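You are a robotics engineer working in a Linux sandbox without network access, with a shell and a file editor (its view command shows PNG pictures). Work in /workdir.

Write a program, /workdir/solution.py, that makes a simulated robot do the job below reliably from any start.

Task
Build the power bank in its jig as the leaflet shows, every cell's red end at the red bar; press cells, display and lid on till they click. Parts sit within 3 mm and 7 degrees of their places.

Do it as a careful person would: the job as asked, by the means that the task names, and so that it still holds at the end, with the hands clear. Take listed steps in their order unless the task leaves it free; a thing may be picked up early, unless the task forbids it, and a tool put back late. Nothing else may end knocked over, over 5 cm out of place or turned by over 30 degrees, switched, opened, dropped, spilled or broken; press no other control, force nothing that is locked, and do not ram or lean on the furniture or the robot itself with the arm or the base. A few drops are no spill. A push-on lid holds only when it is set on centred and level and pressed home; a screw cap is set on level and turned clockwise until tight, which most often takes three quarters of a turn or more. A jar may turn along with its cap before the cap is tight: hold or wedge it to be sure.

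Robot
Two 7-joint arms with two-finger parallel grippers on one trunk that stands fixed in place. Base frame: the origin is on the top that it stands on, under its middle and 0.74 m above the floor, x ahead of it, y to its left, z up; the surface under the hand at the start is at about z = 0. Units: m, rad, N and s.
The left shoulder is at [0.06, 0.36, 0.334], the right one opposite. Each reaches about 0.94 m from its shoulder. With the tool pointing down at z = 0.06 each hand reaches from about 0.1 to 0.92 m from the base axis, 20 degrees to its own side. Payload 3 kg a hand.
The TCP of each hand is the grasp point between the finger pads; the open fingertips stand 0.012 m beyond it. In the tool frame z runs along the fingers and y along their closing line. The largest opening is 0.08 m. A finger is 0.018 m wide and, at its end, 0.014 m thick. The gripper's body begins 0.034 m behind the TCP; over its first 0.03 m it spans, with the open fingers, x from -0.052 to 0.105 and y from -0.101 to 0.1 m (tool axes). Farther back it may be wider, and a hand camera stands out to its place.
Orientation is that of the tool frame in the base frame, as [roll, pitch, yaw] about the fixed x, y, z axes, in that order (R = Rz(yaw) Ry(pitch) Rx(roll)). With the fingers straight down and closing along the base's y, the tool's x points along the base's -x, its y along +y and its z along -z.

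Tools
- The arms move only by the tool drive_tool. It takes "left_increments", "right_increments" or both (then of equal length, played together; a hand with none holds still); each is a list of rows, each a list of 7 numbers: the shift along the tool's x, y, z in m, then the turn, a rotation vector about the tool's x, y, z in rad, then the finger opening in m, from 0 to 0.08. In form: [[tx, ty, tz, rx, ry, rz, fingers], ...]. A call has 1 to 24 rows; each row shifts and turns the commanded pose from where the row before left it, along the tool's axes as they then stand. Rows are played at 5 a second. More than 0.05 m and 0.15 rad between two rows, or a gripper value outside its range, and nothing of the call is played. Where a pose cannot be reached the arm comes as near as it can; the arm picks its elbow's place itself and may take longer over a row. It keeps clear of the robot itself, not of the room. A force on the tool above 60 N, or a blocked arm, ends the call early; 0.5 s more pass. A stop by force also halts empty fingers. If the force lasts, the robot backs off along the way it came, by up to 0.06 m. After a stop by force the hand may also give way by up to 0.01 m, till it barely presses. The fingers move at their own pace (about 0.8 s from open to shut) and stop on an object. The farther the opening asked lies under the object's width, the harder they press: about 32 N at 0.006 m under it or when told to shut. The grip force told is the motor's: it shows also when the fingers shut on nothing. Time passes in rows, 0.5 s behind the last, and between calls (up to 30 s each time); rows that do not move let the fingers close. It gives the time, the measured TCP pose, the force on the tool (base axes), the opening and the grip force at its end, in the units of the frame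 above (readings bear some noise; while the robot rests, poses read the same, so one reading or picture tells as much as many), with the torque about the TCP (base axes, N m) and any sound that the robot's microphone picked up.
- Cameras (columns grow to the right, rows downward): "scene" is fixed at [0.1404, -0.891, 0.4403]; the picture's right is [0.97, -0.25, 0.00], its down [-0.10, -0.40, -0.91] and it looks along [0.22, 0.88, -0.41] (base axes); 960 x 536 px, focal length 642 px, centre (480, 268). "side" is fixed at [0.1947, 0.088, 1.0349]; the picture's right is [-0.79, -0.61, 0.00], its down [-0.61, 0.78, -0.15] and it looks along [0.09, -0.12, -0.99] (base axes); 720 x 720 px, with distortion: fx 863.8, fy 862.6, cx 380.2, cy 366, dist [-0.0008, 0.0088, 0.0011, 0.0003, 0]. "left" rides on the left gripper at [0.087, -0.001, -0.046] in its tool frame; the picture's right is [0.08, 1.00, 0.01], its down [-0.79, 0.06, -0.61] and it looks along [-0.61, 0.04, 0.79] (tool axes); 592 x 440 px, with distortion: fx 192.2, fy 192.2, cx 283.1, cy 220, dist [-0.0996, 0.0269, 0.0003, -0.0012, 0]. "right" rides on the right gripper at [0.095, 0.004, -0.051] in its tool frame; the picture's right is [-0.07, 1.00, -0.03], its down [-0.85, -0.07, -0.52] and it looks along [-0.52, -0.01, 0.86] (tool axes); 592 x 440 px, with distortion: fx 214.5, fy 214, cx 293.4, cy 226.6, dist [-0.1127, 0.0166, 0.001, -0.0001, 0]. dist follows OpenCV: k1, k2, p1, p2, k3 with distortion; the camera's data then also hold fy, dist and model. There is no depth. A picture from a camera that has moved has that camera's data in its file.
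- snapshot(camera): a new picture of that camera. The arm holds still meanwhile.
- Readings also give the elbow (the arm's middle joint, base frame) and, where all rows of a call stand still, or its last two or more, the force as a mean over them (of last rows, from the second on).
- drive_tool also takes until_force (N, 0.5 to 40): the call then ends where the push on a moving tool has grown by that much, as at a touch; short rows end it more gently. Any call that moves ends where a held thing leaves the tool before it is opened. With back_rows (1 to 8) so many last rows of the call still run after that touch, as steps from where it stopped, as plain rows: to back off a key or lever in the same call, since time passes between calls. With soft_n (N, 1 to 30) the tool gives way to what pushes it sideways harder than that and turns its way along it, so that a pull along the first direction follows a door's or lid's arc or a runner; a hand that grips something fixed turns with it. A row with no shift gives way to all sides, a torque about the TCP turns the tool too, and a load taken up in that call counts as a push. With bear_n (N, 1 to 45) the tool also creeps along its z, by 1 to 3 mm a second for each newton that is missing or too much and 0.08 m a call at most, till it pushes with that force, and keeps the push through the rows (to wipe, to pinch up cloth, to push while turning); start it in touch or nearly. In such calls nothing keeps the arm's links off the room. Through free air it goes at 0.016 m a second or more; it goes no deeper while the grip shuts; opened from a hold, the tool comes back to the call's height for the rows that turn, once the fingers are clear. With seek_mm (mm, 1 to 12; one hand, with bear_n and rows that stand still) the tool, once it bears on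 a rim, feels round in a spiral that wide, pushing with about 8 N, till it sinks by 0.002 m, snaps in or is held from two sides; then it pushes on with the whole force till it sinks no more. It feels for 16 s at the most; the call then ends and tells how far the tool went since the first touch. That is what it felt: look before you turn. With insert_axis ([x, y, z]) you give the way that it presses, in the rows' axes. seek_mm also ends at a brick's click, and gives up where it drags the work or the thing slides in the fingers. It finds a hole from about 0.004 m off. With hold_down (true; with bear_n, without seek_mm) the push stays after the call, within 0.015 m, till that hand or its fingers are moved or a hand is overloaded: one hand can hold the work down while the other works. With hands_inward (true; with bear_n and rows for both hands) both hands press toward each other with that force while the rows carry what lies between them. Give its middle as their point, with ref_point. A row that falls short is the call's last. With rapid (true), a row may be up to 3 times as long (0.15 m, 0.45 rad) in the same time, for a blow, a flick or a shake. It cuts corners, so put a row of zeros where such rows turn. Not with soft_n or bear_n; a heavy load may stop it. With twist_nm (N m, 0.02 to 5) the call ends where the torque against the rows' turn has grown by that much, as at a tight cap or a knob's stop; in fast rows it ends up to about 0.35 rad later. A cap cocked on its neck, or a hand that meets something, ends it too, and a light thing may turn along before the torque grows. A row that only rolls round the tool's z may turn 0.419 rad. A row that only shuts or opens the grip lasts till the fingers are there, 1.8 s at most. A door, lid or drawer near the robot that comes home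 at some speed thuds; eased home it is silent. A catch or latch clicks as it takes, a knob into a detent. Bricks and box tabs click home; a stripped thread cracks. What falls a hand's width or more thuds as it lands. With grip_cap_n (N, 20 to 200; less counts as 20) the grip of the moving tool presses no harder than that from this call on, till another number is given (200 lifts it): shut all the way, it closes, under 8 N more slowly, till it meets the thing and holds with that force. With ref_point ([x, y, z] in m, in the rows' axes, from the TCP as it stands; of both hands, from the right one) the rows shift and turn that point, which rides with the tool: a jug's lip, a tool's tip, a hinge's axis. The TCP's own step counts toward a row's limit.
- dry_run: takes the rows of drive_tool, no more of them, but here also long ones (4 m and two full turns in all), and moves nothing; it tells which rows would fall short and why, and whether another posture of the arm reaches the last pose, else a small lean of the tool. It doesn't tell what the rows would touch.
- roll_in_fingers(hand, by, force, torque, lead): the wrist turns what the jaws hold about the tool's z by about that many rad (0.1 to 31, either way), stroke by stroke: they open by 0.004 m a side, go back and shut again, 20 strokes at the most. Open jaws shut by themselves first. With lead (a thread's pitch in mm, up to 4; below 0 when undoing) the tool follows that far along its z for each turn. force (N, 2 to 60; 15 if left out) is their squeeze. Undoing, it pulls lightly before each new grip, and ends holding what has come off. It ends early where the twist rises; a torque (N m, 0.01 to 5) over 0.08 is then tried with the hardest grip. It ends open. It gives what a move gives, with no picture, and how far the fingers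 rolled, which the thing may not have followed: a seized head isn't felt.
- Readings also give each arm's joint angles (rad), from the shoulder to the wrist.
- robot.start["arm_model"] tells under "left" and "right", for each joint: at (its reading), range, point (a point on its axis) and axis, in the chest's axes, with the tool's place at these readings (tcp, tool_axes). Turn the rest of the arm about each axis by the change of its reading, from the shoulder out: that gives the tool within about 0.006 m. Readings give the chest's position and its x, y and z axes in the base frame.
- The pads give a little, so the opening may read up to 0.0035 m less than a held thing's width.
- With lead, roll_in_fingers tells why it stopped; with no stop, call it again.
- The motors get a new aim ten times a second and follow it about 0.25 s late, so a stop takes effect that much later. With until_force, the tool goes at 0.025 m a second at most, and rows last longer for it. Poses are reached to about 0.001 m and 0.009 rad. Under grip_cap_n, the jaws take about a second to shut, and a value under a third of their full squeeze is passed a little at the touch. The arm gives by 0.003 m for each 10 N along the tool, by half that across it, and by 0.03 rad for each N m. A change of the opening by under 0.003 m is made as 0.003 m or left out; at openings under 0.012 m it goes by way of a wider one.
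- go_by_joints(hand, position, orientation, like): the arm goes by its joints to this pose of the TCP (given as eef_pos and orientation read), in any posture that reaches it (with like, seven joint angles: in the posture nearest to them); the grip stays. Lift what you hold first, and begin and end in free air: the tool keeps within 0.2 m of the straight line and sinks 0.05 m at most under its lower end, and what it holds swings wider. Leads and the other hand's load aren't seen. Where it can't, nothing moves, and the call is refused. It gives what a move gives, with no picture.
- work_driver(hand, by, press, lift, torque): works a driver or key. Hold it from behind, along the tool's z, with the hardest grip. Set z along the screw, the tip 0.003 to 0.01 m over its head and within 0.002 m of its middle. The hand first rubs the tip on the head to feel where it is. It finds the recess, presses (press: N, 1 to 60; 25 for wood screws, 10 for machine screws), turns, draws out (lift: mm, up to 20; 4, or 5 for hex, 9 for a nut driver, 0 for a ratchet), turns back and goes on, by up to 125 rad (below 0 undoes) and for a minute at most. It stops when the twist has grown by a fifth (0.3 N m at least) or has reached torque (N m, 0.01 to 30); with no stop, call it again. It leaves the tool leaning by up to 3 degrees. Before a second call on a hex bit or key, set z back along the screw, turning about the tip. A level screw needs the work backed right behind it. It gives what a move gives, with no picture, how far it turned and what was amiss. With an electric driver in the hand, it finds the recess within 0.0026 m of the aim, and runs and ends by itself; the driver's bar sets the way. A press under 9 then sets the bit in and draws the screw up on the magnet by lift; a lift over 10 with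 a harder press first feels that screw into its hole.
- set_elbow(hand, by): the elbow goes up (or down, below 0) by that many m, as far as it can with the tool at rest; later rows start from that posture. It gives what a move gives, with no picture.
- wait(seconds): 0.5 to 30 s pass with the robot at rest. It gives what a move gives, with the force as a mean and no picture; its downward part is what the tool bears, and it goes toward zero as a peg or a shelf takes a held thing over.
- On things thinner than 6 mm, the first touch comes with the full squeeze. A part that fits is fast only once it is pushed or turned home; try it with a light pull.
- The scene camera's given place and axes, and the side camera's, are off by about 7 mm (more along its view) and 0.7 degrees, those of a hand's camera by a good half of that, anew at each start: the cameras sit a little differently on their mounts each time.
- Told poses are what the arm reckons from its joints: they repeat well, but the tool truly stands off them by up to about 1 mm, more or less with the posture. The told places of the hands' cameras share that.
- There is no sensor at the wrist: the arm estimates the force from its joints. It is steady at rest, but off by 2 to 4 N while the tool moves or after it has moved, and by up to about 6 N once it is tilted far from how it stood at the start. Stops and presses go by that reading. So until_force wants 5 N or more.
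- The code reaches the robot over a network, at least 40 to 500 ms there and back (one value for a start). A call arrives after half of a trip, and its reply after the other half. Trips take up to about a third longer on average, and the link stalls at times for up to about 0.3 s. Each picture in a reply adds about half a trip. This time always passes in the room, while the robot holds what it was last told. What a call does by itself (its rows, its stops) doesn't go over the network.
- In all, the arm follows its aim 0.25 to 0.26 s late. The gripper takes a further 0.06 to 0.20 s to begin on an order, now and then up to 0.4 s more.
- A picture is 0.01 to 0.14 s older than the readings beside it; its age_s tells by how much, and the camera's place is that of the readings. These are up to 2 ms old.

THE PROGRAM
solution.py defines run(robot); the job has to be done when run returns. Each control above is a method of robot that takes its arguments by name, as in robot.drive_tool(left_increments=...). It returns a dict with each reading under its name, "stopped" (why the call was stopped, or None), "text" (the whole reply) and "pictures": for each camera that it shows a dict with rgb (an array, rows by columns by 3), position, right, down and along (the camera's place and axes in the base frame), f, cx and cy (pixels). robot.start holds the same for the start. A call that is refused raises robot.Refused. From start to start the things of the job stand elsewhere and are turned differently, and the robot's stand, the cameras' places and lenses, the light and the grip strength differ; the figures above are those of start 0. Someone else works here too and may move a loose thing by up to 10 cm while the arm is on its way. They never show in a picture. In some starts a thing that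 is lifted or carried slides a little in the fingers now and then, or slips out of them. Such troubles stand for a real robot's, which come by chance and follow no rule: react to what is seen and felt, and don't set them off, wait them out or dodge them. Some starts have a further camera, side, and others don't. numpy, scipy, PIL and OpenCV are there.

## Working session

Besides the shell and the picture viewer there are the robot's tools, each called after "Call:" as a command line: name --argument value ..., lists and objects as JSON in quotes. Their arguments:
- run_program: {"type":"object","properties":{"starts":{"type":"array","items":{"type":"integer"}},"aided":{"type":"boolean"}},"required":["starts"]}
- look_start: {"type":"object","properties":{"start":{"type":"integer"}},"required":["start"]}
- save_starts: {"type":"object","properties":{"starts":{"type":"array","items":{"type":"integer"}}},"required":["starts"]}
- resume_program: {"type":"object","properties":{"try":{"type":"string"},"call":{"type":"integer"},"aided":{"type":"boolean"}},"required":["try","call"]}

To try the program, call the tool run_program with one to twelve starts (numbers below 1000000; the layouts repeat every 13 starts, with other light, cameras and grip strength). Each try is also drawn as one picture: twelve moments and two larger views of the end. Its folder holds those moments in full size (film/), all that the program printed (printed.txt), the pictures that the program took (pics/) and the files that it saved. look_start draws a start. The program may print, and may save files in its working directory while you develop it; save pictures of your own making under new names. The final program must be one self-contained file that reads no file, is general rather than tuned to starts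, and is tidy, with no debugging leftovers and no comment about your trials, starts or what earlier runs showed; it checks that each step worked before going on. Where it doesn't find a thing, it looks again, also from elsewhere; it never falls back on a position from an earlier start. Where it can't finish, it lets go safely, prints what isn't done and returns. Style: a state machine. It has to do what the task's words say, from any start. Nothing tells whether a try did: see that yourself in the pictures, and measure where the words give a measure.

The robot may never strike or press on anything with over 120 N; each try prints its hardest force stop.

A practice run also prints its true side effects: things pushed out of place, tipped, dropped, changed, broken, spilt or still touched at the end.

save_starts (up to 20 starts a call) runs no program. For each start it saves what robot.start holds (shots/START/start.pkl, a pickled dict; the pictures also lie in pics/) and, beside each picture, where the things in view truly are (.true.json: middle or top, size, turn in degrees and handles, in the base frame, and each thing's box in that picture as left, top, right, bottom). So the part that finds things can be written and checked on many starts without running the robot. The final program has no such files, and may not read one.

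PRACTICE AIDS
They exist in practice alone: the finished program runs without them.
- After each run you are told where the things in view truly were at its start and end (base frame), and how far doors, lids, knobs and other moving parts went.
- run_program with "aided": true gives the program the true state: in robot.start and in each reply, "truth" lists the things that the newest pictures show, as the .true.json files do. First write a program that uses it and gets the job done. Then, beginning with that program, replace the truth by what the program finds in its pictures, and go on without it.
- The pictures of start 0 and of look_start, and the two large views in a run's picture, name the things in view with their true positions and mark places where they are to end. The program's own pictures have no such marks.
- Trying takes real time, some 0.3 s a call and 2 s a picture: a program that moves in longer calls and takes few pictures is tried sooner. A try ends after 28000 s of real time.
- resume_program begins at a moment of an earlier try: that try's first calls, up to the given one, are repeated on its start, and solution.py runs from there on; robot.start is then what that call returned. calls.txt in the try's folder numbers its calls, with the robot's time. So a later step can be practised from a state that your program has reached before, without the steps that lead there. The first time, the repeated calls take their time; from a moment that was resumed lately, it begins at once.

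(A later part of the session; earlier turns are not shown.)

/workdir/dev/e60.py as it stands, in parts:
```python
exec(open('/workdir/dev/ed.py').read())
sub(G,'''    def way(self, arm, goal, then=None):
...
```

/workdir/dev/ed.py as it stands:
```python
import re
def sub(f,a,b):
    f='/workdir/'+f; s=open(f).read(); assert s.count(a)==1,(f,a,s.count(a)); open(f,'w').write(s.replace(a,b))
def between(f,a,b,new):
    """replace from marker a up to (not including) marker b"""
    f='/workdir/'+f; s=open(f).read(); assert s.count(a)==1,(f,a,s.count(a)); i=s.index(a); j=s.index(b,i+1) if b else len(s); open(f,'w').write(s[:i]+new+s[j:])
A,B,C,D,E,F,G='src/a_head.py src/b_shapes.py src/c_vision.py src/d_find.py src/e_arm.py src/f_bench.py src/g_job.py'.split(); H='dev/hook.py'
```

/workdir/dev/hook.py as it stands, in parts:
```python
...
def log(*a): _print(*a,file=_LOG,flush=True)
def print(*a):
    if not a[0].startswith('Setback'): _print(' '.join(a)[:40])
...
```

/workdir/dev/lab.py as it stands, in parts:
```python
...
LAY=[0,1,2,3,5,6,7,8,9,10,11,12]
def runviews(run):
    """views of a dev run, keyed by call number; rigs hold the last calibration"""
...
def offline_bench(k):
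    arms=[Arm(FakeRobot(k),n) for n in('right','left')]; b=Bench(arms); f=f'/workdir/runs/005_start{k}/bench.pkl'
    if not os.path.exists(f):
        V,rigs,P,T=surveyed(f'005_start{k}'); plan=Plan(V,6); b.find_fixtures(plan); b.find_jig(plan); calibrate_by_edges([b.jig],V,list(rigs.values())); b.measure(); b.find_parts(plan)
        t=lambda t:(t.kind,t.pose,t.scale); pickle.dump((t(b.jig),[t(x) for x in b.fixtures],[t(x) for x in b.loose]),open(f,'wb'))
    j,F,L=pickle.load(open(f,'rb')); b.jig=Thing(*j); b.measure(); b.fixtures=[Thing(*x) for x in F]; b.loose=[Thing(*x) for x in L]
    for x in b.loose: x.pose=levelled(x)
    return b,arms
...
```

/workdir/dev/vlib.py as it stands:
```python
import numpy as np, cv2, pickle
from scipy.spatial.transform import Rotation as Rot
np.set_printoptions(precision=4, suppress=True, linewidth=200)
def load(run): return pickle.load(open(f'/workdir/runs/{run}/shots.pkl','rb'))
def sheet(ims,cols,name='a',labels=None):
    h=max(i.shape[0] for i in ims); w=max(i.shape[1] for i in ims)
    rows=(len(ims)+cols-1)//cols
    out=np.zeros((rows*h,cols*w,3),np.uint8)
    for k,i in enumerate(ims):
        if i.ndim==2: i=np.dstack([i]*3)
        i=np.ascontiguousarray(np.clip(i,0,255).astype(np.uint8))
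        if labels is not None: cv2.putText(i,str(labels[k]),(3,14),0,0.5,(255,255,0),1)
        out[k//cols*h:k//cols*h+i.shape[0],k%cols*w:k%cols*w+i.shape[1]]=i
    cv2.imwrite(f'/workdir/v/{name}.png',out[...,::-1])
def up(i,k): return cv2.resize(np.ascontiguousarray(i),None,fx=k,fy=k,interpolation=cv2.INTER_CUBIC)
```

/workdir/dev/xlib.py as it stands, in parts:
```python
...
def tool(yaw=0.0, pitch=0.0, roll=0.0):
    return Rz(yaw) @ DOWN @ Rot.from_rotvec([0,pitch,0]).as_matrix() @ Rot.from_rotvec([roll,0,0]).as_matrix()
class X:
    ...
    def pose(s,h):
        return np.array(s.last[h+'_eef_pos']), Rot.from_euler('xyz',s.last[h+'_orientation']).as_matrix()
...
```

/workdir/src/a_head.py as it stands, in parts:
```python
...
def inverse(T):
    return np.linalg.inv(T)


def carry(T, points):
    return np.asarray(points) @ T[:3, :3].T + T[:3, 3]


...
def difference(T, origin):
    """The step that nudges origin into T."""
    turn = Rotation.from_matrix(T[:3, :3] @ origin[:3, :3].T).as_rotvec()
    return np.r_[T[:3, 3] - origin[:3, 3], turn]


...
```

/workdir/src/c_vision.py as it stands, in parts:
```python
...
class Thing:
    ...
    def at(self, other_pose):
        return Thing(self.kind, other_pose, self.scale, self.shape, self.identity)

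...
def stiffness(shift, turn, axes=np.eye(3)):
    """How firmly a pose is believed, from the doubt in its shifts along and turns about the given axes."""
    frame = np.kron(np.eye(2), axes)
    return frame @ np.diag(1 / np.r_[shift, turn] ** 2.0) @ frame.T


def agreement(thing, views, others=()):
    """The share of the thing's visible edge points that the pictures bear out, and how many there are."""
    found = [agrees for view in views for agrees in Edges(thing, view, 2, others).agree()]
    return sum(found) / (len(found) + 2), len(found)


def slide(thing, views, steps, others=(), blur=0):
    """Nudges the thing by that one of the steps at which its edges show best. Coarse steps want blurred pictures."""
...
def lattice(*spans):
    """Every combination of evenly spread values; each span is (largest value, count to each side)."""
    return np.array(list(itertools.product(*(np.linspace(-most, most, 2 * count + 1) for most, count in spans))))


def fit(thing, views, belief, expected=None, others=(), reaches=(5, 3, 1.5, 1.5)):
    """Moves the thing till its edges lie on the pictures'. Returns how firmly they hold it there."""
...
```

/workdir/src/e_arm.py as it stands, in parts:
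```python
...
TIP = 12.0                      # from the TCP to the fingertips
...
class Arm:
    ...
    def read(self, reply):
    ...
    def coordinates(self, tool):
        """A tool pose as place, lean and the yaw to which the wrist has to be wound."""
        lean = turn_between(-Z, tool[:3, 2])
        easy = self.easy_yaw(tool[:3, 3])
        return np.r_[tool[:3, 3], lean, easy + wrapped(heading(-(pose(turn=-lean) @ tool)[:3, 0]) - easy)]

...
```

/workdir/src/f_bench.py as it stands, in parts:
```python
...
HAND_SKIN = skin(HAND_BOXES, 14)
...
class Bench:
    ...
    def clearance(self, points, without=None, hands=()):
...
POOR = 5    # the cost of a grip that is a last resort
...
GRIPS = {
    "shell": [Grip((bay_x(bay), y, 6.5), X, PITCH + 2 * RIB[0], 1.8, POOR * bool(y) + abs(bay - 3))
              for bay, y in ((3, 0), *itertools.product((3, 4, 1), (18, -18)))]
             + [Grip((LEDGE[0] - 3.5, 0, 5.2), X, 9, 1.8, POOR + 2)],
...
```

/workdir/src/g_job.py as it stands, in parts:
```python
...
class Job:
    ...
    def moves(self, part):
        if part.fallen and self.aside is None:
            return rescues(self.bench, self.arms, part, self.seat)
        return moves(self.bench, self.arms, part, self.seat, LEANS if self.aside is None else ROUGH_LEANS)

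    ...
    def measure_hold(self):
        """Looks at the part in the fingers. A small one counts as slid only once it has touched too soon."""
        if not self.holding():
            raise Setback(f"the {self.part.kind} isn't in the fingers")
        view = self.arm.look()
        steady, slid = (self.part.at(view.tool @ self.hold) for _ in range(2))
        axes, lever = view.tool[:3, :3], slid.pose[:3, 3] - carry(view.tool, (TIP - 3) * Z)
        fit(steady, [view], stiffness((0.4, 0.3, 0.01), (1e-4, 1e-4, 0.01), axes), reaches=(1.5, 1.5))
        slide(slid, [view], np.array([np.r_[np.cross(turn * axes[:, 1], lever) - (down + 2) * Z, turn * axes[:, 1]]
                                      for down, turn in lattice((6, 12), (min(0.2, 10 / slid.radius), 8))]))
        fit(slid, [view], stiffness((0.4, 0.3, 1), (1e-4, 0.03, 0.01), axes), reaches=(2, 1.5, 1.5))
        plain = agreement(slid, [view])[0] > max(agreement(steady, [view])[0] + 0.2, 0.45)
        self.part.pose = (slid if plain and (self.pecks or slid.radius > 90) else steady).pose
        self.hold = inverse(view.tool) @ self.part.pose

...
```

View /workdir/v/a.png

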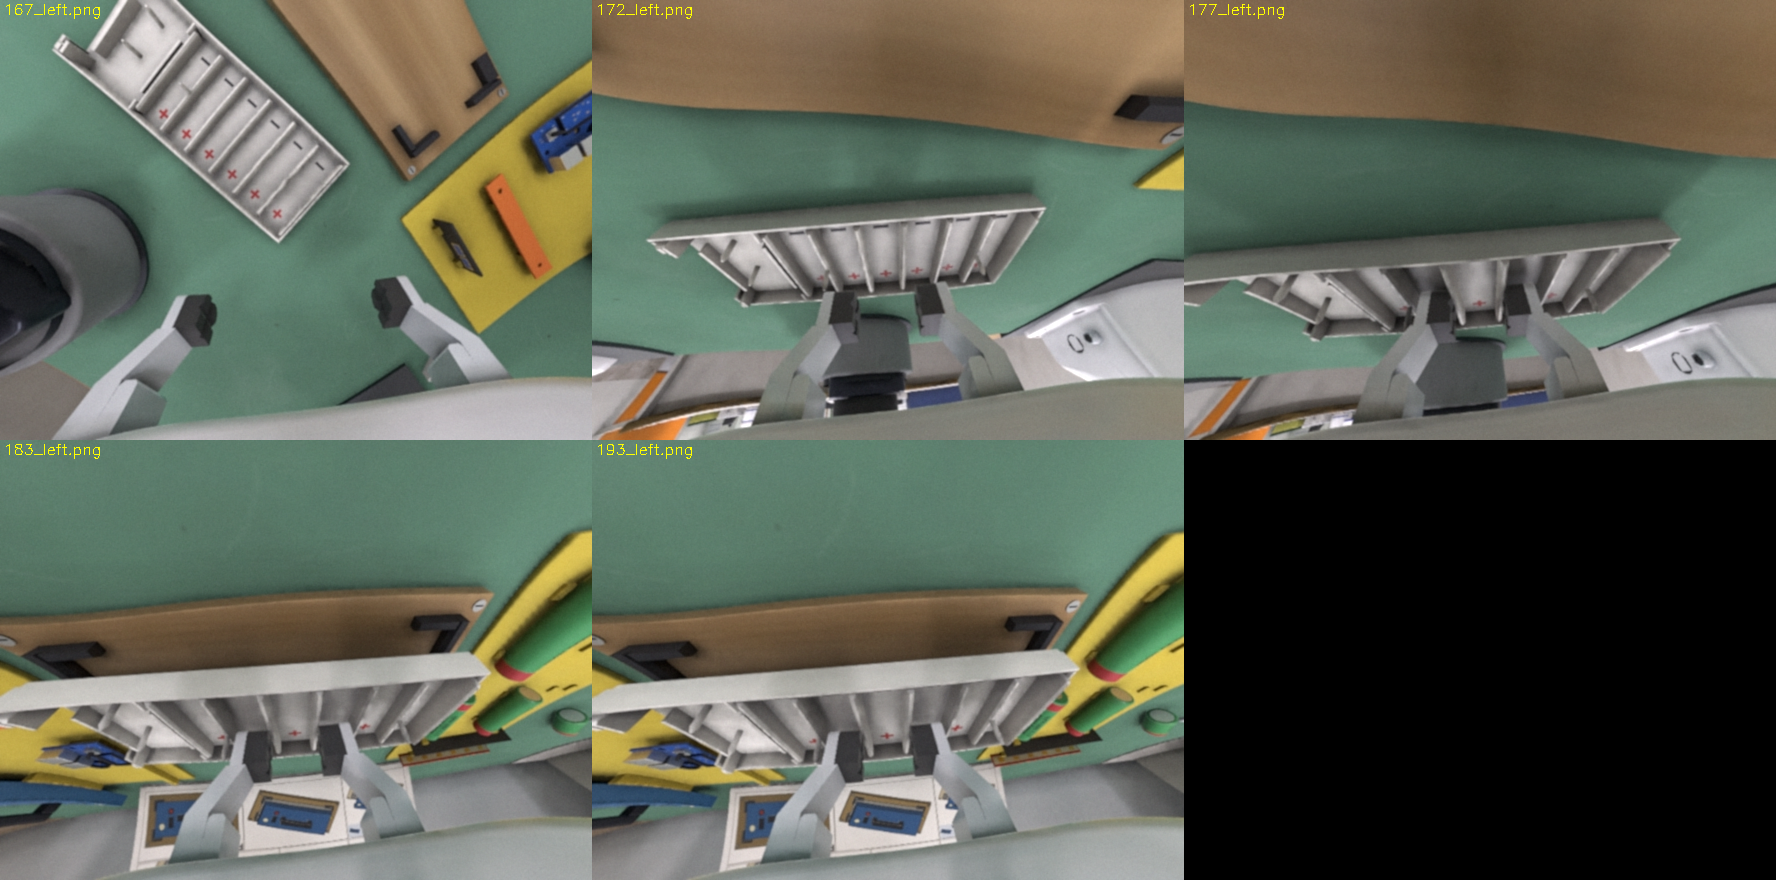

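```bash
cd /workdir; cat dev/lab.py | head -70; cat dev/t94.py; cat mk.sh; ls runs/037_start139 | head -30; sed -n 1,200p dev/hook.py 2>/dev/null | head -150
```

```text
import glob, pickle, sys, time, os
from vlib import sheet, up, load
for _f in sorted(glob.glob('/workdir/src/*.py')): exec(compile(open(_f).read(),_f,'exec'))
np.set_printoptions(precision=2, suppress=True, linewidth=200)
def mkviews(S,model):
    rigs={h:Rig(model[h],pose((0,0,334))) for h in ('left','right')}
    V=[]
    for s in S:
        v=View(s,rigs[s['hand']],s['q'],1000*s['gap']); v.rig.camera=inverse(pose(1000*np.array(s['p']),Rotation.from_euler('xyz',s['rpy']).as_rotvec()))@v.told; v.correct(); v.tag=s['tag']; v.truth=s.get('truth'); V.append(v)
    return V,rigs
def overlay(t,v,others=(),n=400,reach=2,pad=8):
    e=Edges(t,v,reach,others)
    if not e.count: return np.zeros((n,n,3),np.uint8)
    uv=v.project(t.place(e.point))[0]; c=(uv.min(0)+uv.max(0))/2; r=np.ptp(uv,axis=0).max()/2+pad; k=n/(2*r)
    im=cv2.warpAffine(v.raw,np.array([[k,0,n/2-k*c[0]],[0,k,n/2-k*c[1]]]),(n,n),flags=cv2.INTER_CUBIC)
    im=np.clip(im*(230/max(np.percentile(im,99.5),1)),0,255).astype(np.uint8)
    for p,ok in zip(uv,e.agree()): cv2.circle(im,tuple(np.round(16*((p-c)*k+n/2)).astype(int)),20,(0,255,255) if ok else (255,0,255),-1,cv2.LINE_AA,4)
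    return im
def show(T): return np.r_[T[:3,3],Rotation.from_matrix(T[:3,:3]).as_euler('xyz',degrees=True)]
def flat(x,y,z,yaw): return pose((x,y,z),(0,0,np.radians(yaw)))
KIND={'power bank shell':'shell','red contact bar':'red bar','black contact bar':'black bar','power bank board':'board','port plate':'port plate','cell strap':'strap','lamp reflector':'reflector','power button':'button','round cell':'cell','charge display':'display','power bank lid':'lid'}
def truth_things(truth):
    sc=[t for t in truth if t['name'] in('power bank shell','power bank lid')][0]['size'][0]*1000/186.8; out=[]
    for t in truth:
        if t['name'] in KIND:
            th=Thing(KIND[t['name']],flat(*(1000*np.array(t['centre'])),t['yaw']),sc); th.pose[:3,3]-=th.middle-th.pose[:3,3]; th.tilt=t['tilt']; out.append(th)
    return out
def surveyed(run):
    S=load(run); V,rigs=mkviews(S,S[0]['arm_model'])
    for r in rigs.values(): balance_colours(r,V)
    f=f'/workdir/runs/{run}/cal.pkl'
    if not os.path.exists(f):
        P=calibrate_by_landmarks(V,list(rigs.values())); pickle.dump((P,[r.error for r in rigs.values()]),open(f,'wb'))
    P,E=pickle.load(open(f,'rb'))
    for r,e in zip(rigs.values(),E): r.error=e
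    for v in V: v.correct()
    return V,rigs,P,truth_things(max((v.truth for v in V),key=lambda tr:sum(t['name'] in KIND for t in tr)))
LAY=[0,1,2,3,5,6,7,8,9,10,11,12]
def runviews(run):
    """views of a dev run, keyed by call number; rigs hold the last calibration"""
    d=glob.glob(f'/workdir/runs/{run}*')[0]; R=pickle.load(open(d+'/rigs.pkl','rb')); rigs={h:Rig(*R[h]) for h in R}; S=[]
    with open(d+'/views.pkl','rb') as f:
        while True:
            try: S.append(pickle.load(f))
            except Exception: break
    for s in S: r=rigs[s['hand']]; r.error,r.camera,r.balance=s['rig']
    class L(dict):
        def __missing__(self,n):
            s=self.S[n]; p=dict(s['pic']); p['rgb']=cv2.imdecode(p['png'],1); v=self[n]=View(p,rigs[s['hand']],s['q'],s['gap']); v.s=s; v.n=n; v.raw=p['rgb']
            v.things=[Thing(*t) for t in s['things']]; v.part=s['part'] and next((t for t in v.things if t.kind==s['part'][0] and np.allclose(t.pose,s['part'][1])),Thing(*s['part']))
            return v
    V=L(); V.S={s['n']:s for s in S}
    for r in rigs.values():
        b=r.balance; own=[V[s['n']] for s in [s for s in S if rigs[s['hand']] is r][:15]]
        if own: balance_colours(r,own)
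    return V,rigs
class FakeRobot:
    def __init__(s,k): s.start=pickle.load(open(f'/workdir/shots/{k}/start.pkl','rb'))
def offline_bench(k):
    arms=[Arm(FakeRobot(k),n) for n in('right','left')]; b=Bench(arms); f=f'/workdir/runs/005_start{k}/bench.pkl'
    if not os.path.exists(f):
        V,rigs,P,T=surveyed(f'005_start{k}'); plan=Plan(V,6); b.find_fixtures(plan); b.find_jig(plan); calibrate_by_edges([b.jig],V,list(rigs.values())); b.measure(); b.find_parts(plan)
        t=lambda t:(t.kind,t.pose,t.scale); pickle.dump((t(b.jig),[t(x) for x in b.fixtures],[t(x) for x in b.loose]),open(f,'wb'))
    j,F,L=pickle.load(open(f,'rb')); b.jig=Thing(*j); b.measure(); b.fixtures=[Thing(*x) for x in F]; b.loose=[Thing(*x) for x in L]
    for x in b.loose: x.pose=levelled(x)
    return b,arms
def crop(v,p,mm,n=420,pts=()):
    p=np.array(p,float); c=v.project(p)[0]; r=v.focus[0]*mm/np.linalg.norm(v.eye-p); kk=n/(2*r)
    im=cv2.warpAffine(v.raw,np.array([[kk,0,n/2-kk*c[0]],[0,kk,n/2-kk*c[1]]]),(n,n),flags=cv2.INTER_CUBIC)
    im=np.clip(im*(240/max(1,np.percentile(im,99))),0,255).astype(np.uint8)
exec(open('lab.py').read())
ims=[];L=[]
for d in sorted(glob.glob(f'/workdir/runs/{sys.argv[1]}*')):
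    run=d.split('/')[-1]; V,_=runviews(run); ns=[n for n,s in V.S.items() if s['state']=='check' and s['step']==14]
    if not ns: continue
    v=V[ns[-1]]; ims.append(crop(v,v.things[1].middle,125,380)); L.append(run)
sheet(ims,4,labels=L)
#!/bin/bash
# ./mk.sh [until] [resume state file]   -> dev solution;   ./mk.sh final -> clean solution
cd /workdir
if [ "$1" = final ]; then cat src/*.py > solution.py; else cat src/*.py dev/hook.py > solution.py; echo "UNTIL=${1:-99}; RESUME='$2'" >> solution.py; [ -n "$3" ] && cat $3 >> solution.py; fi
python -c "exec(open('solution.py').read())" && wc -l solution.py
calls.txt
film
film.png
log.txt
pics
printed.txt
rigs.pkl
solution.py
state1015.pkl
state1044.pkl
state1075.pkl
state1119.pkl
state118.pkl
state213.pkl
state237.pkl
state267.pkl
state295.pkl
state323.pkl
state353.pkl
state384.pkl
state424.pkl
state462.pkl
state498.pkl
state526.pkl
state583.pkl
state627.pkl
state665.pkl
state736.pkl
state816.pkl
state862.pkl


# ======================================================================= DEV ONLY
import time, pickle, os, copy, traceback, faulthandler, resource
np.set_printoptions(precision=2, suppress=True, linewidth=220)
_LOG=None; _T0=time.time()
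_print=print
def log(*a): _print(*a,file=_LOG,flush=True)
def print(*a):
    if not a[0].startswith('Setback'): _print(' '.join(a)[:40])
def show(T): return np.r_[T[:3,3],Rotation.from_matrix(T[:3,:3]).as_euler('xyz',degrees=True)]
def dshow(a,b):
    d=difference(inverse(b)@a,np.eye(4)); return np.r_[d[:3],np.degrees(d[3:])]
DROPS={}; _RNG=None
def _sabotage(k):
    j=_JOB
    if _STATE!='bring' or j.aside is not None or j.pecks or j.hold is None or not DROPS.get(j.part.kind) or len(next(v for x,v in k.items() if x.endswith('increments')))<5: return False
    DROPS[j.part.kind]-=1; return True
def SETUP(job): pass
class Proxy:
    def __init__(s,r): s.r=r; s.start=r.start; s.Refused=r.Refused; s.n=0; s.truth=None; s.t={}
    def __getattr__(s,name):
        def call(**k):
            if name=='drive_tool' and _sabotage(k):
                key=next(x for x in k if x.endswith('increments')); rows=k[key]; i=_RNG.integers(1,len(rows)); rows=[list(x) for x in rows[:i+3]]
                for x in rows[i:]: x[6]=min(.08,_JOB.width/1000+.012)
                s.r.drive_tool(**{key:rows}); r=dict(s.r.drive_tool(**{key:[[0]*7]*3})); s.n+=2; r['stopped']='SABOTAGE: the held thing left the tool'
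                log(f'    [{s.n}] sabotage left the tool at',np.round(1000*np.array(r[key.replace('increments','eef_pos')]))); return r
            t=time.time(); s.n+=1; r=getattr(s.r,name)(**k); s.t[name]=s.t.get(name,0)+time.time()-t
            if r.get('truth'): s.truth=r['truth']
            if name=='drive_tool':
                extra=[l for l in r['text'].split('\n') if not l.startswith(('left_','right_','chest','clock','left joints','right joints'))]
                extra=[l for l in extra if 'as much as was asked' not in l and not l.startswith('stops so far')]
                if extra: log(f'    [{s.n}]',' / '.join(extra)[:400])
            if name=='go_by_joints' and s.t.get('gj')!=s.n-1: log(f'    [{s.n}] unwind from',np.array(k['like']))
            if name=='go_by_joints': s.t['gj']=s.n
            if name=='dry_run':
                bad=[f'{k}: {v}' for k,v in r.items() if 'fall short' in k]
                if bad and s.t.setdefault('bad',0)<60: s.t['bad']+=1; log(f'    [{s.n}] dry',bad[0][:200])
            return r
        return call
def _wrap(cls,name,after):
    f=getattr(cls,name)
    def g(self,*a,**k): return after(f,self,*a,**k)
    g.__name__=name; setattr(cls,name,g)
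def _thing(t): return (t.kind,t.pose.copy(),t.scale)
def _unthing(kind,at,scale): return Thing(kind,at,scale,None if at[2,2]>.85 else FALLEN_SHAPES.get(kind))
def _stray(f,b,last,views,within):
    t0=time.process_time(); t=f(b,last,views,within); tr=_JOB.robot.truth or []
    c=[(np.round(1000*np.array(x['centre'])),x['tilt']) for x in tr if KIND.get(x['name'])==last.kind and all(u.kind!=last.kind or np.linalg.norm(u.middle-1000*np.array(x['centre']))>8 for u in b.parts)]
    log(f'    stray {last.kind} [{views[0].n}] within {within}:',t and t.middle,t and f'tilt {np.degrees(np.arccos(t.pose[2,2].clip(-1,1))):.0f} share {agreement(t,nearest_views(views,t.middle),b.parts)[0]:.2f}','TRUE',*[f'{a} {b}' for a,b in c],f'{time.process_time()-t0:.0f}s'); return t
def _take(f,j,move,hand):
    log('    take',move.arm.name,f'grip {move.grip.width:.0f} at {move.grip.at[0]:.0f} cost {move.cost:.1f}',move.arm.coordinates(move.pick)); h=f(j,move,hand); log('    taken',dshow(h,move.hold),f'gap {move.arm.gap:.1f}',move.arm.force); return h
def _look(f,arm):
    r=arm.robot.snapshot(camera=arm.name); p=r['pictures'][arm.name]; v=arm.view(p); v.n=arm.robot.n; j=_JOB; _LAST[:]=_LAST[-3:]+[v]
    q={k:x for k,x in p.items() if k!='rgb'}; q['png']=cv2.imencode('.png',p['rgb'])[1]
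    pickle.dump(dict(pic=q,hand=arm.name,q=arm.joints,gap=arm.gap,n=v.n,state=_STATE,kind=j.part.kind if j.part else None,step=len(STEPS)-len(j.steps),hold=j.hold,truth=r.get('truth'),
        rig=(arm.rig.error,arm.rig.camera,arm.rig.balance),things=[_thing(t) for t in j.bench.parts],part=j.part and _thing(j.part)),_VIEWS); _VIEWS.flush()
    if j.hold is not None and r.get('truth'):
        t=j.part.at(v.tool@j.hold); c=[x for x in r['truth'] if KIND.get(x['name'])==t.kind]
        if c:
            x=min(c,key=lambda x:np.linalg.norm(1000*np.array(x['centre'])-t.middle)); d=1000*np.array(x['centre'])-t.middle
            if np.abs(d).max()>1.6 or (x['tilt']>1 and t.kind!='cell'): log(f'    [{v.n}] TRUTH off',d@v.tool[:3,:3],'tilt',x['tilt'])
    return v
KIND={'power bank shell':'shell','red contact bar':'red bar','black contact bar':'black bar','power bank board':'board','port plate':'port plate','cell strap':'strap','lamp reflector':'reflector','power button':'button','round cell':'cell','charge display':'display','power bank lid':'lid'}
_wrap(Arm,'look',_look); _wrap(Bench,'find_stray',_stray); _wrap(Job,'take_over',_take)
def _feel(f,arm,*stops,**k):
    r=f(arm,*stops,**k)
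    if 'until_force' in k or 'bear_n' in k or (_STATE=='press' and k.get('stride',9)<2):
        log(f'    [{arm.robot.n}] {"seek" if "bear_n" in k else "feel"}',difference(arm.pose,raised(_JOB.seated_tool,_JOB.move.drop) if _STATE=='insert' else stops[-1])[:3],f'z {arm.pose[2,3]:.2f} F',arm.force,f'gap {arm.gap:.2f}')
    return r
_wrap(Arm,'feel',_feel)
def _home(f,arm,T,*a,**k):
    n=arm.robot.n; f(arm,T,*a,**k); log('    home',arm.robot.n-n,difference(arm.pose,T)*(1,1,1,1e3,1e3,1e3))
_wrap(Arm,'home_in',_home)
def _sight(f,j,part,views,*a,**k):
    p=part.pose; r=f(j,part,views,*a,**k); log('    sight',[v.n for v in views],dshow(part.pose,p),np.array([agreement(part,[v],j.bench.parts)[0] for v in views]),f'foot {part.corners()[:,2].min()-j.bench.level:.2f}'); return r
_wrap(Job,'sight',_sight)
_sides=sides_mistaken
def sides_mistaken(part,views,others):
    ways = [part.at(part.pose), part.turned(np.pi * Z)]
    for way in ways: fit(way, views, stiffness((2, 2, 2), (1e-4, 1e-4, 0.1)), others=others, reaches=(2, 1.5, 1.5))
    log('    sides',_STATE,part.kind,np.array([x for w in ways for x in (agreement(w,views,others)[0],likeness(w,views,others))])); return _sides(part,views,others)
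def _refit(f,j,views,*a,**k):
    B=[t for t in j.bench.built if t.kind in('shell','board')]; P=[t.pose for t in B]; r=f(j,views,*a,**k)
    if B: log('    base',[v.n for v in views],*[x for t,p in zip(B,P) for x in (dshow(t.pose,p)[[0,1,5]],round(agreement(t,views,j.bench.parts)[0],2))])
_wrap(Job,'refit_assembly',_refit)
def _inseat(f,j,part):
    r=f(j,part)
    if _STATE=='check': log('    verdict',r,np.array(j.off_seat(part)),'felt',j.felt_home,f'share {agreement(part,_LAST[-2:],j.bench.parts)[0]:.2f}')
    return r
_wrap(Job,'in_seat',_inseat); _LAST=[]
def _save(job):
    b=job.bench
    pickle.dump(dict(level=b.level,scale=b.scale,jig=_thing(b.jig),fixtures=[_thing(t) for t in b.fixtures],loose=[_thing(t) for t in b.loose],built=[_thing(t) for t in b.built],left=len(job.steps),arm=job.arms.index(job.arm),
        arms=[({k:v for k,v in vars(a).items() if k not in('robot','rig')},vars(a.rig)) for a in job.arms],n=job.robot.n,low=b.plan.low,top=b.plan.maps[TOP].astype(np.float16)),open(f'state{job.robot.n}.pkl','wb'))
def _load(robot,path):
    d=pickle.load(open(path,'rb')); arms=iter(d['arms']); init=Arm.__init__
    def fake(a,robot,name):
        av,rv=next(arms); vars(a).update(av); a.robot=robot; a.rig=Rig(None,None); vars(a.rig).update(rv)
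    Arm.__init__=fake; job=Job(robot); Arm.__init__=init; b=job.bench
    b.level,b.scale,b.jig=d['level'],d['scale'],Thing(*d['jig'])
    for k in('fixtures','loose','built'): setattr(b,k,[_unthing(*t) for t in d[k]])
    b.plan=Plan.__new__(Plan); vars(b.plan).update(maps={TOP:d['top'].astype(np.float32)},low=d.get('low',np.array(PLAN_LOW)),size=d['top'].shape,level=b.level+10,views=[])
    job.steps=STEPS[len(STEPS)-d['left']:]; job.arm=job.arms[d['arm']]; robot.n=d['n']
    return job
def run(robot):
    global _LOG,_VIEWS,_JOB,_STATE,_RNG
    _RNG=np.random.default_rng(int(sum(p['rgb'].sum() for p in robot.start.get('pictures',{}).values())))
    _LOG=open('log.txt','w'); _VIEWS=open('views.pkl','wb'); robot=Proxy(robot); faulthandler.enable(_LOG)
    job=_JOB=Job(robot) if not RESUME else _load(robot,RESUME)
    pickle.dump({a.name:(a.rig.model,a.rig.chest) for a in job.arms},open('rigs.pkl','wb'))
    def state(f,j):
        global _STATE
        _STATE=f.__name__
        if _STATE=='next_step' and j.bench.jig:
            _save(j); log(f'== step {len(STEPS)-len(j.steps)} {j.steps[0].kind if j.steps else ""} call {robot.n} t {time.time()-_T0:.0f} cpu {time.process_time():.0f} mb {resource.getrusage(0).ru_maxrss//1024}')
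            if len(STEPS)-len(j.steps)>=UNTIL: return None
        h=j.hold
        try: r=f(j)
        except (Setback,robot.Refused) as e: log(f'  !! {_STATE} [{robot.n}]',e); raise
        except Exception: log(f'  !! {_STATE} [{robot.n}] the code EXCEPTION',traceback.format_exc()); _print('EXCEPTION'); raise
        if _STATE=='survey':
            log(f'  scale {j.bench.scale:.4f} level {j.bench.level:.2f}','missing',[k for k in KIT if j.bench.missing(k)],[(t.kind,t.pose[:2,3].round()) for t in j.bench.fixtures[3:]],show(j.bench.jig.pose))
        elif _STATE=='approach' and j.move: log('  approach',j.arm.name,f'grip {j.move.grip.width:.0f} at {j.move.grip.at[0]:.0f} cost {j.move.cost:.1f} drop {j.move.drop:.1f}',j.move.pick[:3,3].round(),j.arm.coordinates(j.move.pick)[[3,4,6]],j.arm.coordinates(j.move.place)[[3,4,6]])
        elif _STATE=='grasp' and j.hold is not None: log('  grasp',f'gap-width {j.arm.gap-j.part.scale*j.move.grip.width:.2f} hold',show(DOWN@j.hold))
        elif h is not None and j.hold is not None and h is not j.hold: log(' ',_STATE,'hold change',difference(j.hold,h)*(1,1,1,57.3,57.3,57.3))
        elif _STATE not in('next_step','insert','press','check','start'): log(' ',_STATE,'->',r and r.__name__)
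        return r
    names=[n for n in list(vars(Job))]; names=names[names.index('start'):]
    for n in names:
        if not n.startswith('_'): _wrap(Job,n,state)
    if RESUME: job.start=job.next_step
    SETUP(job)
    try: job.run()
    except Exception: log(traceback.format_exc()); raise
    finally: log('END left',len(job.steps),'calls',robot.n,f't {time.time()-_T0:.0f}',{k:round(v) for k,v in robot.t.items()})
```

```bash
cd /workdir/dev; cat > t98.py <<'E'
exec(open('lab.py').read())
for d in sorted(glob.glob(f'/workdir/runs/{sys.argv[1]}*')):
    run=d.split('/')[-1]; V,_=runviews(run)
    for n,s in V.S.items():
        if s['state'] in('bring','grasp') and s['kind'] in sys.argv[2].split(',') and s['hold'] is not None:
            view=V[n]; part=Thing(*s['part']); hold=s['hold']
            steady, slid = (part.at(view.tool @ hold) for _ in range(2))
            axes, lever = view.tool[:3, :3], slid.pose[:3, 3] - carry(view.tool, (TIP - 3) * Z)
            fit(steady, [view], stiffness((0.4, 0.3, 0.01), (1e-4, 1e-4, 0.01), axes), reaches=(1.5, 1.5))
            slide(slid, [view], np.array([np.r_[np.cross(turn * axes[:, 1], lever) - (down + 2) * Z, turn * axes[:, 1]]
                                      for down, turn in lattice((6, 12), (min(0.2, 10 / slid.radius), 8))]))
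            fit(slid, [view], stiffness((0.4, 0.3, 1), (1e-4, 0.03, 0.01), axes), reaches=(2, 1.5, 1.5))
            print(run,n,s['kind'],np.array([agreement(steady,[view])[0],agreement(slid,[view])[0]]),difference(inverse(view.tool)@slid.pose,hold)*(1,1,1,57.3,57.3,57.3))
E
python t98.py 037 shell,lid
```

```text
037_start134 154 shell [0.53 0.56] [ 0.23  0.07 -0.23 -0.   -0.03 -0.34]
037_start134 709 lid [0.41 0.57] [ 0.24 -0.05  0.27  0.   -0.11 -0.4 ]
037_start135 154 shell [0.7  0.69] [ 0.18 -0.01 -0.07 -0.   -0.14 -0.12]
037_start135 787 lid [0.66 0.79] [-0.2   0.14  0.6   0.   -0.19  0.04]
037_start136 151 shell [0.67 0.67] [-0.03  0.01 -0.11 -0.   -0.24 -0.17]
037_start136 748 lid [0.43 0.63] [ 0.08 -0.18  0.35  0.   -0.06 -0.31]
037_start137 163 shell [0.42 0.54] [ 0.01 -0.01 -0.3  -0.   -0.69 -0.15]
037_start137 835 lid [0.7  0.72] [-0.01  0.13 -0.1   0.    0.01 -0.25]
037_start138 162 shell [0.65 0.63] [ 0.04  0.14 -0.1  -0.   -0.1   0.21]
037_start138 716 lid [0.16 0.3 ] [-2.07  0.06 -4.22  0.   -2.45  0.03]
037_start138 862 lid [0.67 0.7 ] [ 0.1   0.1  -0.32 -0.   -0.06  0.13]
037_start139 155 shell [0.08 0.23] [ 1.52  0.    3.11 -0.01  5.33  0.12]
037_start139 164 shell [0.05 0.3 ] [ 0.92 -0.07  2.88  0.    2.58 -0.13]
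037_start139 172 shell [0.08 0.38] [ 0.85 -0.17  3.21  0.01  1.97 -0.38]
037_start139 178 shell [0.04 0.28] [ 1.07 -0.07  2.77  0.    2.65 -0.  ]
037_start139 187 shell [0.08 0.19] [ 0.65 -0.06  7.95 -0.04 -7.16 -0.77]
037_start139 256 shell [0.45 0.58] [ 0.03 -0.06  0.   -0.    0.71 -0.02]
037_start139 732 lid [0.13 0.85] [-0.28 -0.1   4.61 -0.   -1.   -0.07]
037_start139 1095 lid [0.58 0.61] [-0.37  0.02  0.04 -0.    0.14 -0.2 ]
037_start146 145 shell [0.63 0.66] [ 0.17  0.01 -0.01  0.   -0.4   0.23]
037_start146 706 lid [0.82 0.81] [ 0.04  0.1  -0.12 -0.    0.09 -0.13]
037_start147 147 shell [0.74 0.77] [ 0.21  0.13 -0.01 -0.   -0.4  -0.18]
037_start147 732 lid [0.46 0.62] [-0.23 -0.13  0.63  0.   -0.16 -0.14]
```

```bash
cd /workdir; cat dev/p4.py; for r in runs/033_* runs/025_*; do [ -f $r/log.txt ] && { echo $r; awk '/== step 1 /{exit} {print}' $r/log.txt | grep "approach left\|approach right\|grasp gap\|!!\|TRUTH\|feel" | cut -c1-150 | head -8; }; done | head -90; sed -n 50,80p src/f_bench.py
```

```text
# forced leaning drags / poor shell grips / plate laid aside
def SETUP(job):
    done=set(); nxt=Job.next_step; full=list(SKEW_LEANS)
    GRIPS['shell'][:]=[GRIPS['shell'][_RNG.choice([1,3,6,7,7])]]; log('shell grip',GRIPS['shell'][0].at)
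    def next2(j):
        k=j.steps and j.step.kind
        if k in('cell','display','reflector','button','port plate') and k not in done:
            done.add(k); j.aside=None; j.part=next((t for t in j.bench.loose if t.kind==k),None)
            if j.part and k=='port plate':
                log('== FORCED aside'); return j.make_room
            SKEW_LEANS[:]=full[_RNG.choice([0,3,6,11,13,15]):]
            ok=j.part and j.choose_move(drags(j.bench,j.arms,j.part)); SKEW_LEANS[:]=full
            log('== FORCED drag',k,ok,ok and (j.part.middle,difference(j.move.place,j.move.pick)[:2]))
            if ok: return j.approach
        return nxt(j)
    next2.__name__='next_step'; Job.next_step=next2
runs/033_start140
  approach right grip 9 at 45 cost 9.2 drop 0.0 [374. -80.  10.] [-0.03 -0.2   3.01] [-0.02 -0.2   3.05]
    [146] feel [-0.24  0.39 -0.3 ] z 9.53 F [-0.3 -0.2  0.3] gap 13.50
  grasp gap-width -1.68 hold [  2.82 -47.63 -16.82 -11.46   0.    90.  ]
    [155] feel [0.41 0.42 0.83] z 18.08 F [-0.6  0.  -0.7] gap 7.80
runs/033_start141
  approach left grip 25 at -13 cost 5.4 drop 0.0 [416.  28.  12.] [ 0.    0.   -3.22] [-0.   -0.   -3.11]
    [148] feel [-0.6  -0.5  -0.18] z 12.13 F [-0.3 -0.9  0.4] gap 28.70
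  grasp gap-width -1.30 hold [ 17.5   12.84 -18.12  -0.08  -0.    90.  ]
    [158] feel [ 0.27  0.54 -0.17] z 19.70 F [ 0.  -1.4 -0.5] gap 23.50
runs/033_start142
  approach right grip 25 at 9 cost 6.4 drop 0.0 [441. -51.  16.] [ 0.   -0.   -0.06] [-0.  -0.   0.1]
    [158] feel [ 0.06 -0.3   0.05] z 16.30 F [ 1.2 -0.9 -0.6] gap 28.10
  grasp gap-width -1.52 hold [-17.68   8.92 -18.37  -0.05  -0.   -90.  ]
    [168] feel [-0.17  0.32  0.24] z 24.10 F [-0.5 -0.6  1.2] gap 23.10
runs/033_start143
  approach right grip 14 at 0 cost 0.3 drop 0.0 [281. -72.  37.] [-0.    0.    0.25] [ 0.   -0.    0.24]
    [145] feel [0.38 0.04 0.14] z 36.84 F [ 0.9 -0.2  1.1] gap 26.00
  grasp gap-width -0.84 hold [ -0.11   0.   -28.78  -0.    -0.11 180.  ]
    [153] feel [-1.2   0.07  3.21] z 28.85 F [-0.8 -0.6 -1.1] gap 12.70
  approach right grip 25 at -57 cost 7.5 drop 0.0 [435.  -3.  19.] [-0.   -0.   -0.01] [ 0.   -0.    0.11]
    [167] feel [ 0.52 -0.38 -0.1 ] z 18.68 F [-0.1 -1.2  0.9] gap 28.90
  grasp gap-width -1.19 hold [ 17.57 -56.94 -18.5   -0.1   -0.   -90.  ]
    [176] feel [0.61 0.86 0.47] z 26.76 F [ 0.1 -1.2  1.8] gap 23.80
runs/033_start144
  !! approach [148] the shell isn't where it was
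  approach right grip 9 at 45 cost 9.3 drop 0.0 [ 443. -222.   12.] [-0.01  0.2   0.03] [-0.01  0.2   0.06]
    [187] feel [-0.4   0.18  0.4 ] z 12.61 F [0.1 0.1 0.9] gap 13.30
  grasp gap-width -1.79 hold [  3.25  47.16 -17.63  11.5    0.   -90.  ]
    [198] feel [0.43 0.39 0.44] z 20.97 F [0.6 1.2 0.5] gap 7.60
runs/033_start145
  approach left grip 25 at -13 cost 5.3 drop 0.0 [483.  31.  16.] [-0.   -0.   -0.19] [-0.    0.   -0.06]
    [147] feel [-0.03  0.33 -0.42] z 15.09 F [0.  2.5 1.1] gap 27.60
  grasp gap-width -0.97 hold [-17.22 -12.41 -18.35  -0.04   0.   -90.  ]
    [156] feel [0.34 0.04 0.21] z 23.08 F [-1.5  3.   7.1] gap 23.00
runs/025_start110
  approach right grip 25 at -13 cost 0.6 drop 0.0 [448. -51.   9.] [ 0.   -0.   -0.14] [ 0.    0.   -0.12]
    [145] feel [0.41 0.13 0.24] z 9.35 F [0.6 1.4 0.2] gap 30.00
  grasp gap-width -1.15 hold [ -0.36 -13.7  -19.21  -0.15   0.   -90.  ]
    [156] feel [ 0.24 -0.08  0.25] z 17.80 F [-0.1  1.6  5. ] gap 25.30
runs/025_start85
  approach left grip 25 at -13 cost 0.5 drop 0.0 [462.   5.  11.] [ 0.   -0.   -0.25] [-0.   -0.    0.04]
    [148] feel [0.46 0.45 0.21] z 11.09 F [ 0.6 -0.6  0.9] gap 27.60
  grasp gap-width -1.14 hold [ -0.25 -12.4  -18.7    0.02  -0.   -90.  ]
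    [159] feel [-0.2  -0.24  0.06] z 18.68 F [ 0.2 -0.6  0.5] gap 22.80
runs/025_start88
  approach right grip 25 at -13 cost 0.7 drop 0.0 [383. -19.  11.] [ 0.   -0.   -0.14] [ 0.    0.   -0.09]
    [145] feel [-0.33  0.17 -0.12] z 11.10 F [1.2 0.  0. ] gap 30.10
  grasp gap-width -1.05 hold [  0.25 -13.7  -18.72  -0.21  -0.   -90.  ]
    [155] feel [0.3  0.05 0.32] z 19.61 F [ 0.2 -2.3  4.1] gap 25.40
runs/025_start89
    [81] feel [-0.24  0.13 -0.34] z 386.08 F [-0.7 -0.9 -1.2] gap 80.00
  approach left grip 25 at -13 cost 0.4 drop 0.0 [399.  29.  13.] [ 0.    0.   -3.22] [ 0.   -0.   -3.11]
    [149] feel [-0.23  0.16 -0.33] z 12.41 F [ 0.4 -0.7  0.9] gap 28.10
  grasp gap-width -0.91 hold [ -0.25  12.85 -18.09  -0.06   0.    90.  ]
    [160] feel [-0.08  0.34  0.51] z 20.52 F [-0.2  2.2  2. ] gap 23.90
runs/025_start90
  approach right grip 25 at -13 cost 0.4 drop 0.0 [425. -28.  16.] [-0.    0.   -0.06] [-0.   0.   0.1]
    [147] feel [-0.29 -0.18 -0.2 ] z 16.06 F [-0.6  0.3  0.1] gap 28.30
  grasp gap-width -1.51 hold [  0.35 -12.75 -18.41  -0.13  -0.   -90.  ]
    [158] feel [0.16 0.43 0.03] z 23.82 F [-0.3  0.1 -0.4] gap 23.10
runs/025_start91
  approach right grip 14 at 0 cost 0.3 drop 0.0 [282. -72.  37.] [ 0.   -0.    0.24] [ 0.   -0.    0.25]
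    [147] feel [-0.61 -0.13  0.02] z 36.79 F [-0.7  1.3  0.4] gap 25.90
  grasp gap-width -0.44 hold [   0.5     0.    -28.81   -0.     -0.04 -180.  ]
    [155] feel [-1.13 -0.12  3.3 ] z 29.07 F [0.4 0.4 0.3] gap 13.10
  approach right grip 25 at -13 cost 0.4 drop 0.0 [453. -47.  19.] [-0.   -0.   -0.01] [0.   0.   0.11]
    [169] feel [ 0.1  -0.01 -0.35] z 18.52 F [1.4 1.  0. ] gap 29.10
  grasp gap-width -1.28 hold [  0.33 -12.94 -18.13   0.01  -0.   -90.  ]
    [180] feel [0.36 0.48 0.33] z 26.38 F [-1.2 -0.4  0.5] gap 23.70
runs/025_start92
  approach right grip 25 at -13 cost 0.6 drop 0.0 [ 413. -153.   14.] [-0.    0.    0.03] [-0.    0.    0.06]
    [157] feel [-0.5   0.38  0.04] z 13.76 F [-0.5  0.3  0.4] gap 30.00
  grasp gap-width -1.08 hold [  0.27 -13.56 -18.91   0.03  -0.   -90.  ]
    [167] feel [-0.16  0.44  0.22] z 22.08 F [-1.  -1.6  4.6] gap 25.10
runs/025_start93
  approach left grip 25 at -13 cost 0.3 drop 0.0 [465.  34.  16.] [-0.   -0.   -0.19] [-0.    0.   -0.06]
    [147] feel [-0.62 -0.31  0.45] z 15.96 F [-0.4  0.3 -1.5] gap 27.50
  grasp gap-width -1.06 hold [  0.44 -12.41 -18.41  -0.04  -0.   -90.  ]
    [158] feel [0.19 0.06 0.57] z 23.61 F [-0.8 -0.5  2.1] gap 22.90
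runs/025_start94
  approach right grip 25 at -13 cost 0.4 drop 0.0 [495.  -7.  12.] [0.   0.   0.01] [-0.    0.    0.04]
    [147] feel [-0.7  -0.01 -0.5 ] z 11.70 F [ 0.4 -0.5  2.5] gap 28.50
  grasp gap-width -0.82 hold [ -0.45 -12.96 -18.74  -0.38  -0.   -90.  ]
    [157] feel [0.14 0.22 0.43] z 20.68 F [ 0.8 -1.3  3.2] gap 24.20
runs/025_start96
  approach left grip 25 at -13 cost 0.5 drop 0.0 [447.  47.  11.] [ 0.   -0.    0.01] [-0.   -0.    0.01]
    [148] feel [-0.33  0.57  0.15] z 10.87 F [-0.4 -1.6 -0.2] gap 27.30
  grasp gap-width -1.03 hold [  0.45 -12.5  -18.63  -0.14   0.   -90.  ]
    [158] feel [-0.31  0.19  0.52] z 18.76 F [ 0.3 -0.6 -0.3] gap 23.10

    @property
    def parts(self):
        return ([self.jig] if self.jig else []) + self.built + self.loose

    def clearance(self, points, without=None, hands=()):
        columns = np.ascontiguousarray(points.T)
        low, high = columns.min(1), columns.max(1)
        least = min(AMPLE, low[2] - self.level)
        for thing in (*self.fixtures, *(without.besides(self.parts) if without else self.parts), *hands):
            corners, margin = thing.corners(), max(least, 0)
            start, end = corners.min(0) - margin, corners.max(0) + margin
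            if (end > low).all() and (start < high).all():
                near = ((columns > start[:, None]) & (columns < end[:, None])).all(0)
                least = thing.distances(points[near]).min(initial=least) if near.any() else least
        return least

    def find_fixtures(self, plan):
        """The leaflet stands at the back, and the bench ends square to it."""
        pattern, yaws = PATTERNS["leaflet"]
        for at, yaw, _ in plan.matches(pattern, 1, yaws, 0.45):
            if at[0] > 330 and abs(at[1]) < 330:
                leaflet = Thing("leaflet", pose((*at[:2], self.level + 2), yaw * Z) @ pose(turn=LEAFLET[2] * X), 1)
                fit(leaflet, plan.views, stiffness((10, 10, 3), (1e-4, 1e-4, 0.03)), reaches=(10, 6, 3))
                row = leaflet.pose @ pose(turn=-LEAFLET[2] * X)
                along = carry(inverse(row), plan.bare_spots(1))[:, 0]
                counts, ends = np.histogram(along, np.arange(300, 900, 5))
                end = ends[np.argmax(counts <= 0.15 * counts.max())]
                self.fixtures[3:] = [leaflet, Thing("neighbours", row @ pose(end * X), 1)]
                return
        raise Setback("the leaflet isn't in sight")
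```

```bash
cd /workdir; cat > dev/slips.py <<'E'
import glob,re,collections,numpy as np
T=collections.defaultdict(lambda:[0,0,0,[]])
for f in sorted(glob.glob('/workdir/runs/0[123]*/log.txt')):
    if int(f.split('/')[-2][:3])<18: continue
    key=None
    for l in open(f,errors='ignore'):
        if l.startswith('== step'): kind=' '.join(l.split(' call')[0].split()[3:]); key=None
        m=re.match(r'  approach (left|right) grip (\d+) at (-?\d+) cost (\S+) drop \S+ \[(.*?)\] \[(.*?)\]',l)
        if m: a=np.array(m[6].split(),float); cand=(kind,int(m[2])//3*3,round(float(np.hypot(*a[:2]))/0.2)*0.2)
        if l.startswith('  grasp gap'): key=cand; T[key][0]+=1; pe=0
        if key and 'left the tool' in l and l.startswith('  !!') and 'SABOTAGE' not in l: T[key][1]+=1; T[key][3].append(f.split('/')[-2].replace('_start','/')+':'+l.split()[1]); key=None
        if key and "doesn't go in" in l: T[key][2]+=1
for k in sorted(T):
    if T[k][0]>=4 or T[k][1]: print(k[0],k[1],round(k[2],1),T[k])
E
python dev/slips.py
```

```text
black bar 0 0.0 [101, 2, 1, ['022/65:insert', '025/90:bring']]
black bar 15 0.0 [9, 1, 0, ['025/90:bring']]
board 27 0.0 [106, 0, 0, []]
button 9 0.0 [77, 2, 18, ['022/73:bring', '032/127:bring']]
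button 9 0.2 [32, 0, 3, []]
button 9 0.4 [6, 0, 0, []]
button 9 0.8 [7, 0, 0, []]
button 12 0.0 [6, 0, 0, []]
cell 12 0.0 [4, 1, 0, ['018/37:bring']]
cell 18 0.0 [72, 0, 9, []]
cell 18 0.2 [31, 0, 3, []]
cell 18 0.4 [8, 0, 0, []]
cell 63 0.0 [365, 8, 41, ['018/27:bring', '019/45:bring', '019/47:bring', '020/56:bring', '022/74:bring', '022/77:bring', '029/99:bring', '031/117:bring']]
cell 63 0.2 [35, 0, 3, []]
cell 63 0.4 [104, 2, 7, ['025/89:bring', '031/111:bring']]
cell 63 0.6 [55, 1, 3, ['019/51:bring']]
cell 63 0.8 [7, 0, 0, []]
cell 63 1.0 [2, 1, 0, ['023/81:bring']]
display 12 0.4 [7, 0, 0, []]
display 12 0.8 [8, 0, 0, []]
display 24 0.0 [69, 0, 9, []]
display 24 0.2 [14, 0, 3, []]
display 24 0.4 [13, 0, 0, []]
display 24 0.6 [24, 0, 3, []]
lid 12 0.0 [77, 2, 1, ['023/82:bring', '037/137:bring']]
lid 12 0.2 [25, 0, 13, []]
lid 12 0.4 [12, 0, 1, []]
port plate 0 0.0 [92, 0, 0, []]
port plate 0 0.4 [1, 1, 0, ['018/27:bring']]
port plate 57 0.4 [5, 0, 0, []]
port plate 57 0.6 [8, 0, 0, []]
red bar 0 0.0 [93, 2, 11, ['018/30:bring', '018/38:bring']]
red bar 0 0.2 [4, 0, 13, []]
red bar 0 0.4 [15, 0, 0, []]
red bar 15 0.0 [4, 0, 0, []]
reflector 15 0.0 [108, 0, 0, []]
reflector 15 0.2 [4, 1, 0, ['031/118:hand_over']]
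reflector 15 0.4 [7, 0, 0, []]
shell 12 0.0 [9, 0, 0, []]
shell 24 0.0 [107, 4, 5, ['019/39:bring', '020/63:bring', '022/76:bring', '031/120:bring']]
shell 24 0.2 [11, 4, 1, ['018/35:insert', '022/74:bring', '032/126:bring', '037/139:recover']]
strap 18 0.0 [90, 0, 0, []]
strap 18 0.6 [7, 0, 0, []]
```

```bash
cd /workdir; cp -r src dev/src_037; cat > /tmp/e.py <<'E'
exec(open('/workdir/dev/ed.py').read())
sub(F,'''1.8, POOR * bool(y) + abs(bay - 3))
              for bay, y in ((3, 0), *itertools.product((3, 4, 1), (18, -18)))]''','''1.8, abs(y) / 9 + abs(bay - 3))
              for bay, y in ((3, 0), (3, 9), (3, -9), *itertools.product((3, 4, 1), (18, -18)))]''')
sub(G,'''        plain = agreement(slid, [view])[0] > max(agreement(steady, [view])[0] + 0.2, 0.45)
        self.part.pose = (slid if plain and (self.pecks or slid.radius > 90) else steady).pose
''','''        least = 0.25 if slid.radius > 90 else 0.45 if self.pecks else 1
        plain = agreement(slid, [view])[0] > max(agreement(steady, [view])[0] + 0.2, least)
        self.part.pose = (slid if plain else steady).pose
''')
E
python /tmp/e.py; cd dev; cat > t99.py <<'E'
exec(open('lab.py').read())
for k in LAY:
    b,arms=offline_bench(k)
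    part=next(t for t in b.loose if t.kind=='shell')
    for m in itertools.islice(moves(b,arms,part,b.jig.pose),3 if k==9 else 1):
        print(k,m.arm.name,m.grip.at,round(m.cost,2),m.arm.coordinates(m.pick),b.clearance(carry(m.pick,HAND_SKIN),part))
E
python t99.py
```

```text
1 right (-13.0, 0, 6.5) 0.57 [ 412.31 -152.17   13.59   -0.     -0.      0.      0.03] 9.5
2 left (-13.0, 0, 6.5) 0.34 [465.6   34.9   15.16   0.     0.    -0.    -0.19] 9.5
3 right (-13.0, 0, 6.5) 0.43 [495.27  -7.08  12.66   0.     0.    -0.     0.01] 9.5
5 left (-13.0, 0, 6.5) 0.58 [445.87  47.84  11.03   0.    -0.05   0.     0.01] 9.5
6 right (-13.0, 0, 6.5) 0.59 [448.09 -51.54   9.38   0.     0.    -0.    -0.15] 9.5
7 left (-13.0, 0, 6.5) 0.48 [461.17   4.57  10.82  -0.    -0.     0.    -0.25] 9.5
8 right (-13.0, 0, 6.5) 0.46 [456.3  -60.59  15.11  -0.    -0.     0.    -0.  ] 9.5
9 left (-13.0, -9, 6.5) 1.52 [167.26   2.94  16.03  -0.     0.     0.    -2.94] 8.639871041928927
9 right (-13.0, -9, 6.5) 1.53 [167.26   2.94  16.03  -0.     0.     0.     3.35] 8.639871041928927
9 left (-13.0, -18, 6.5) 2.52 [175.87   4.74  16.03  -0.     0.     0.    -2.94] 9.5
10 right (-13.0, 0, 6.5) 0.7 [382.76 -19.64  11.85   0.     0.    -0.    -0.14] 9.5
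11 left (-13.0, 0, 6.5) 0.4 [398.37  28.85  12.67   0.     0.    -0.    -3.22] 9.5
12 right (-13.0, 0, 6.5) 0.44 [424.35 -28.41  17.04  -0.    -0.     0.    -0.06] 9.5
```

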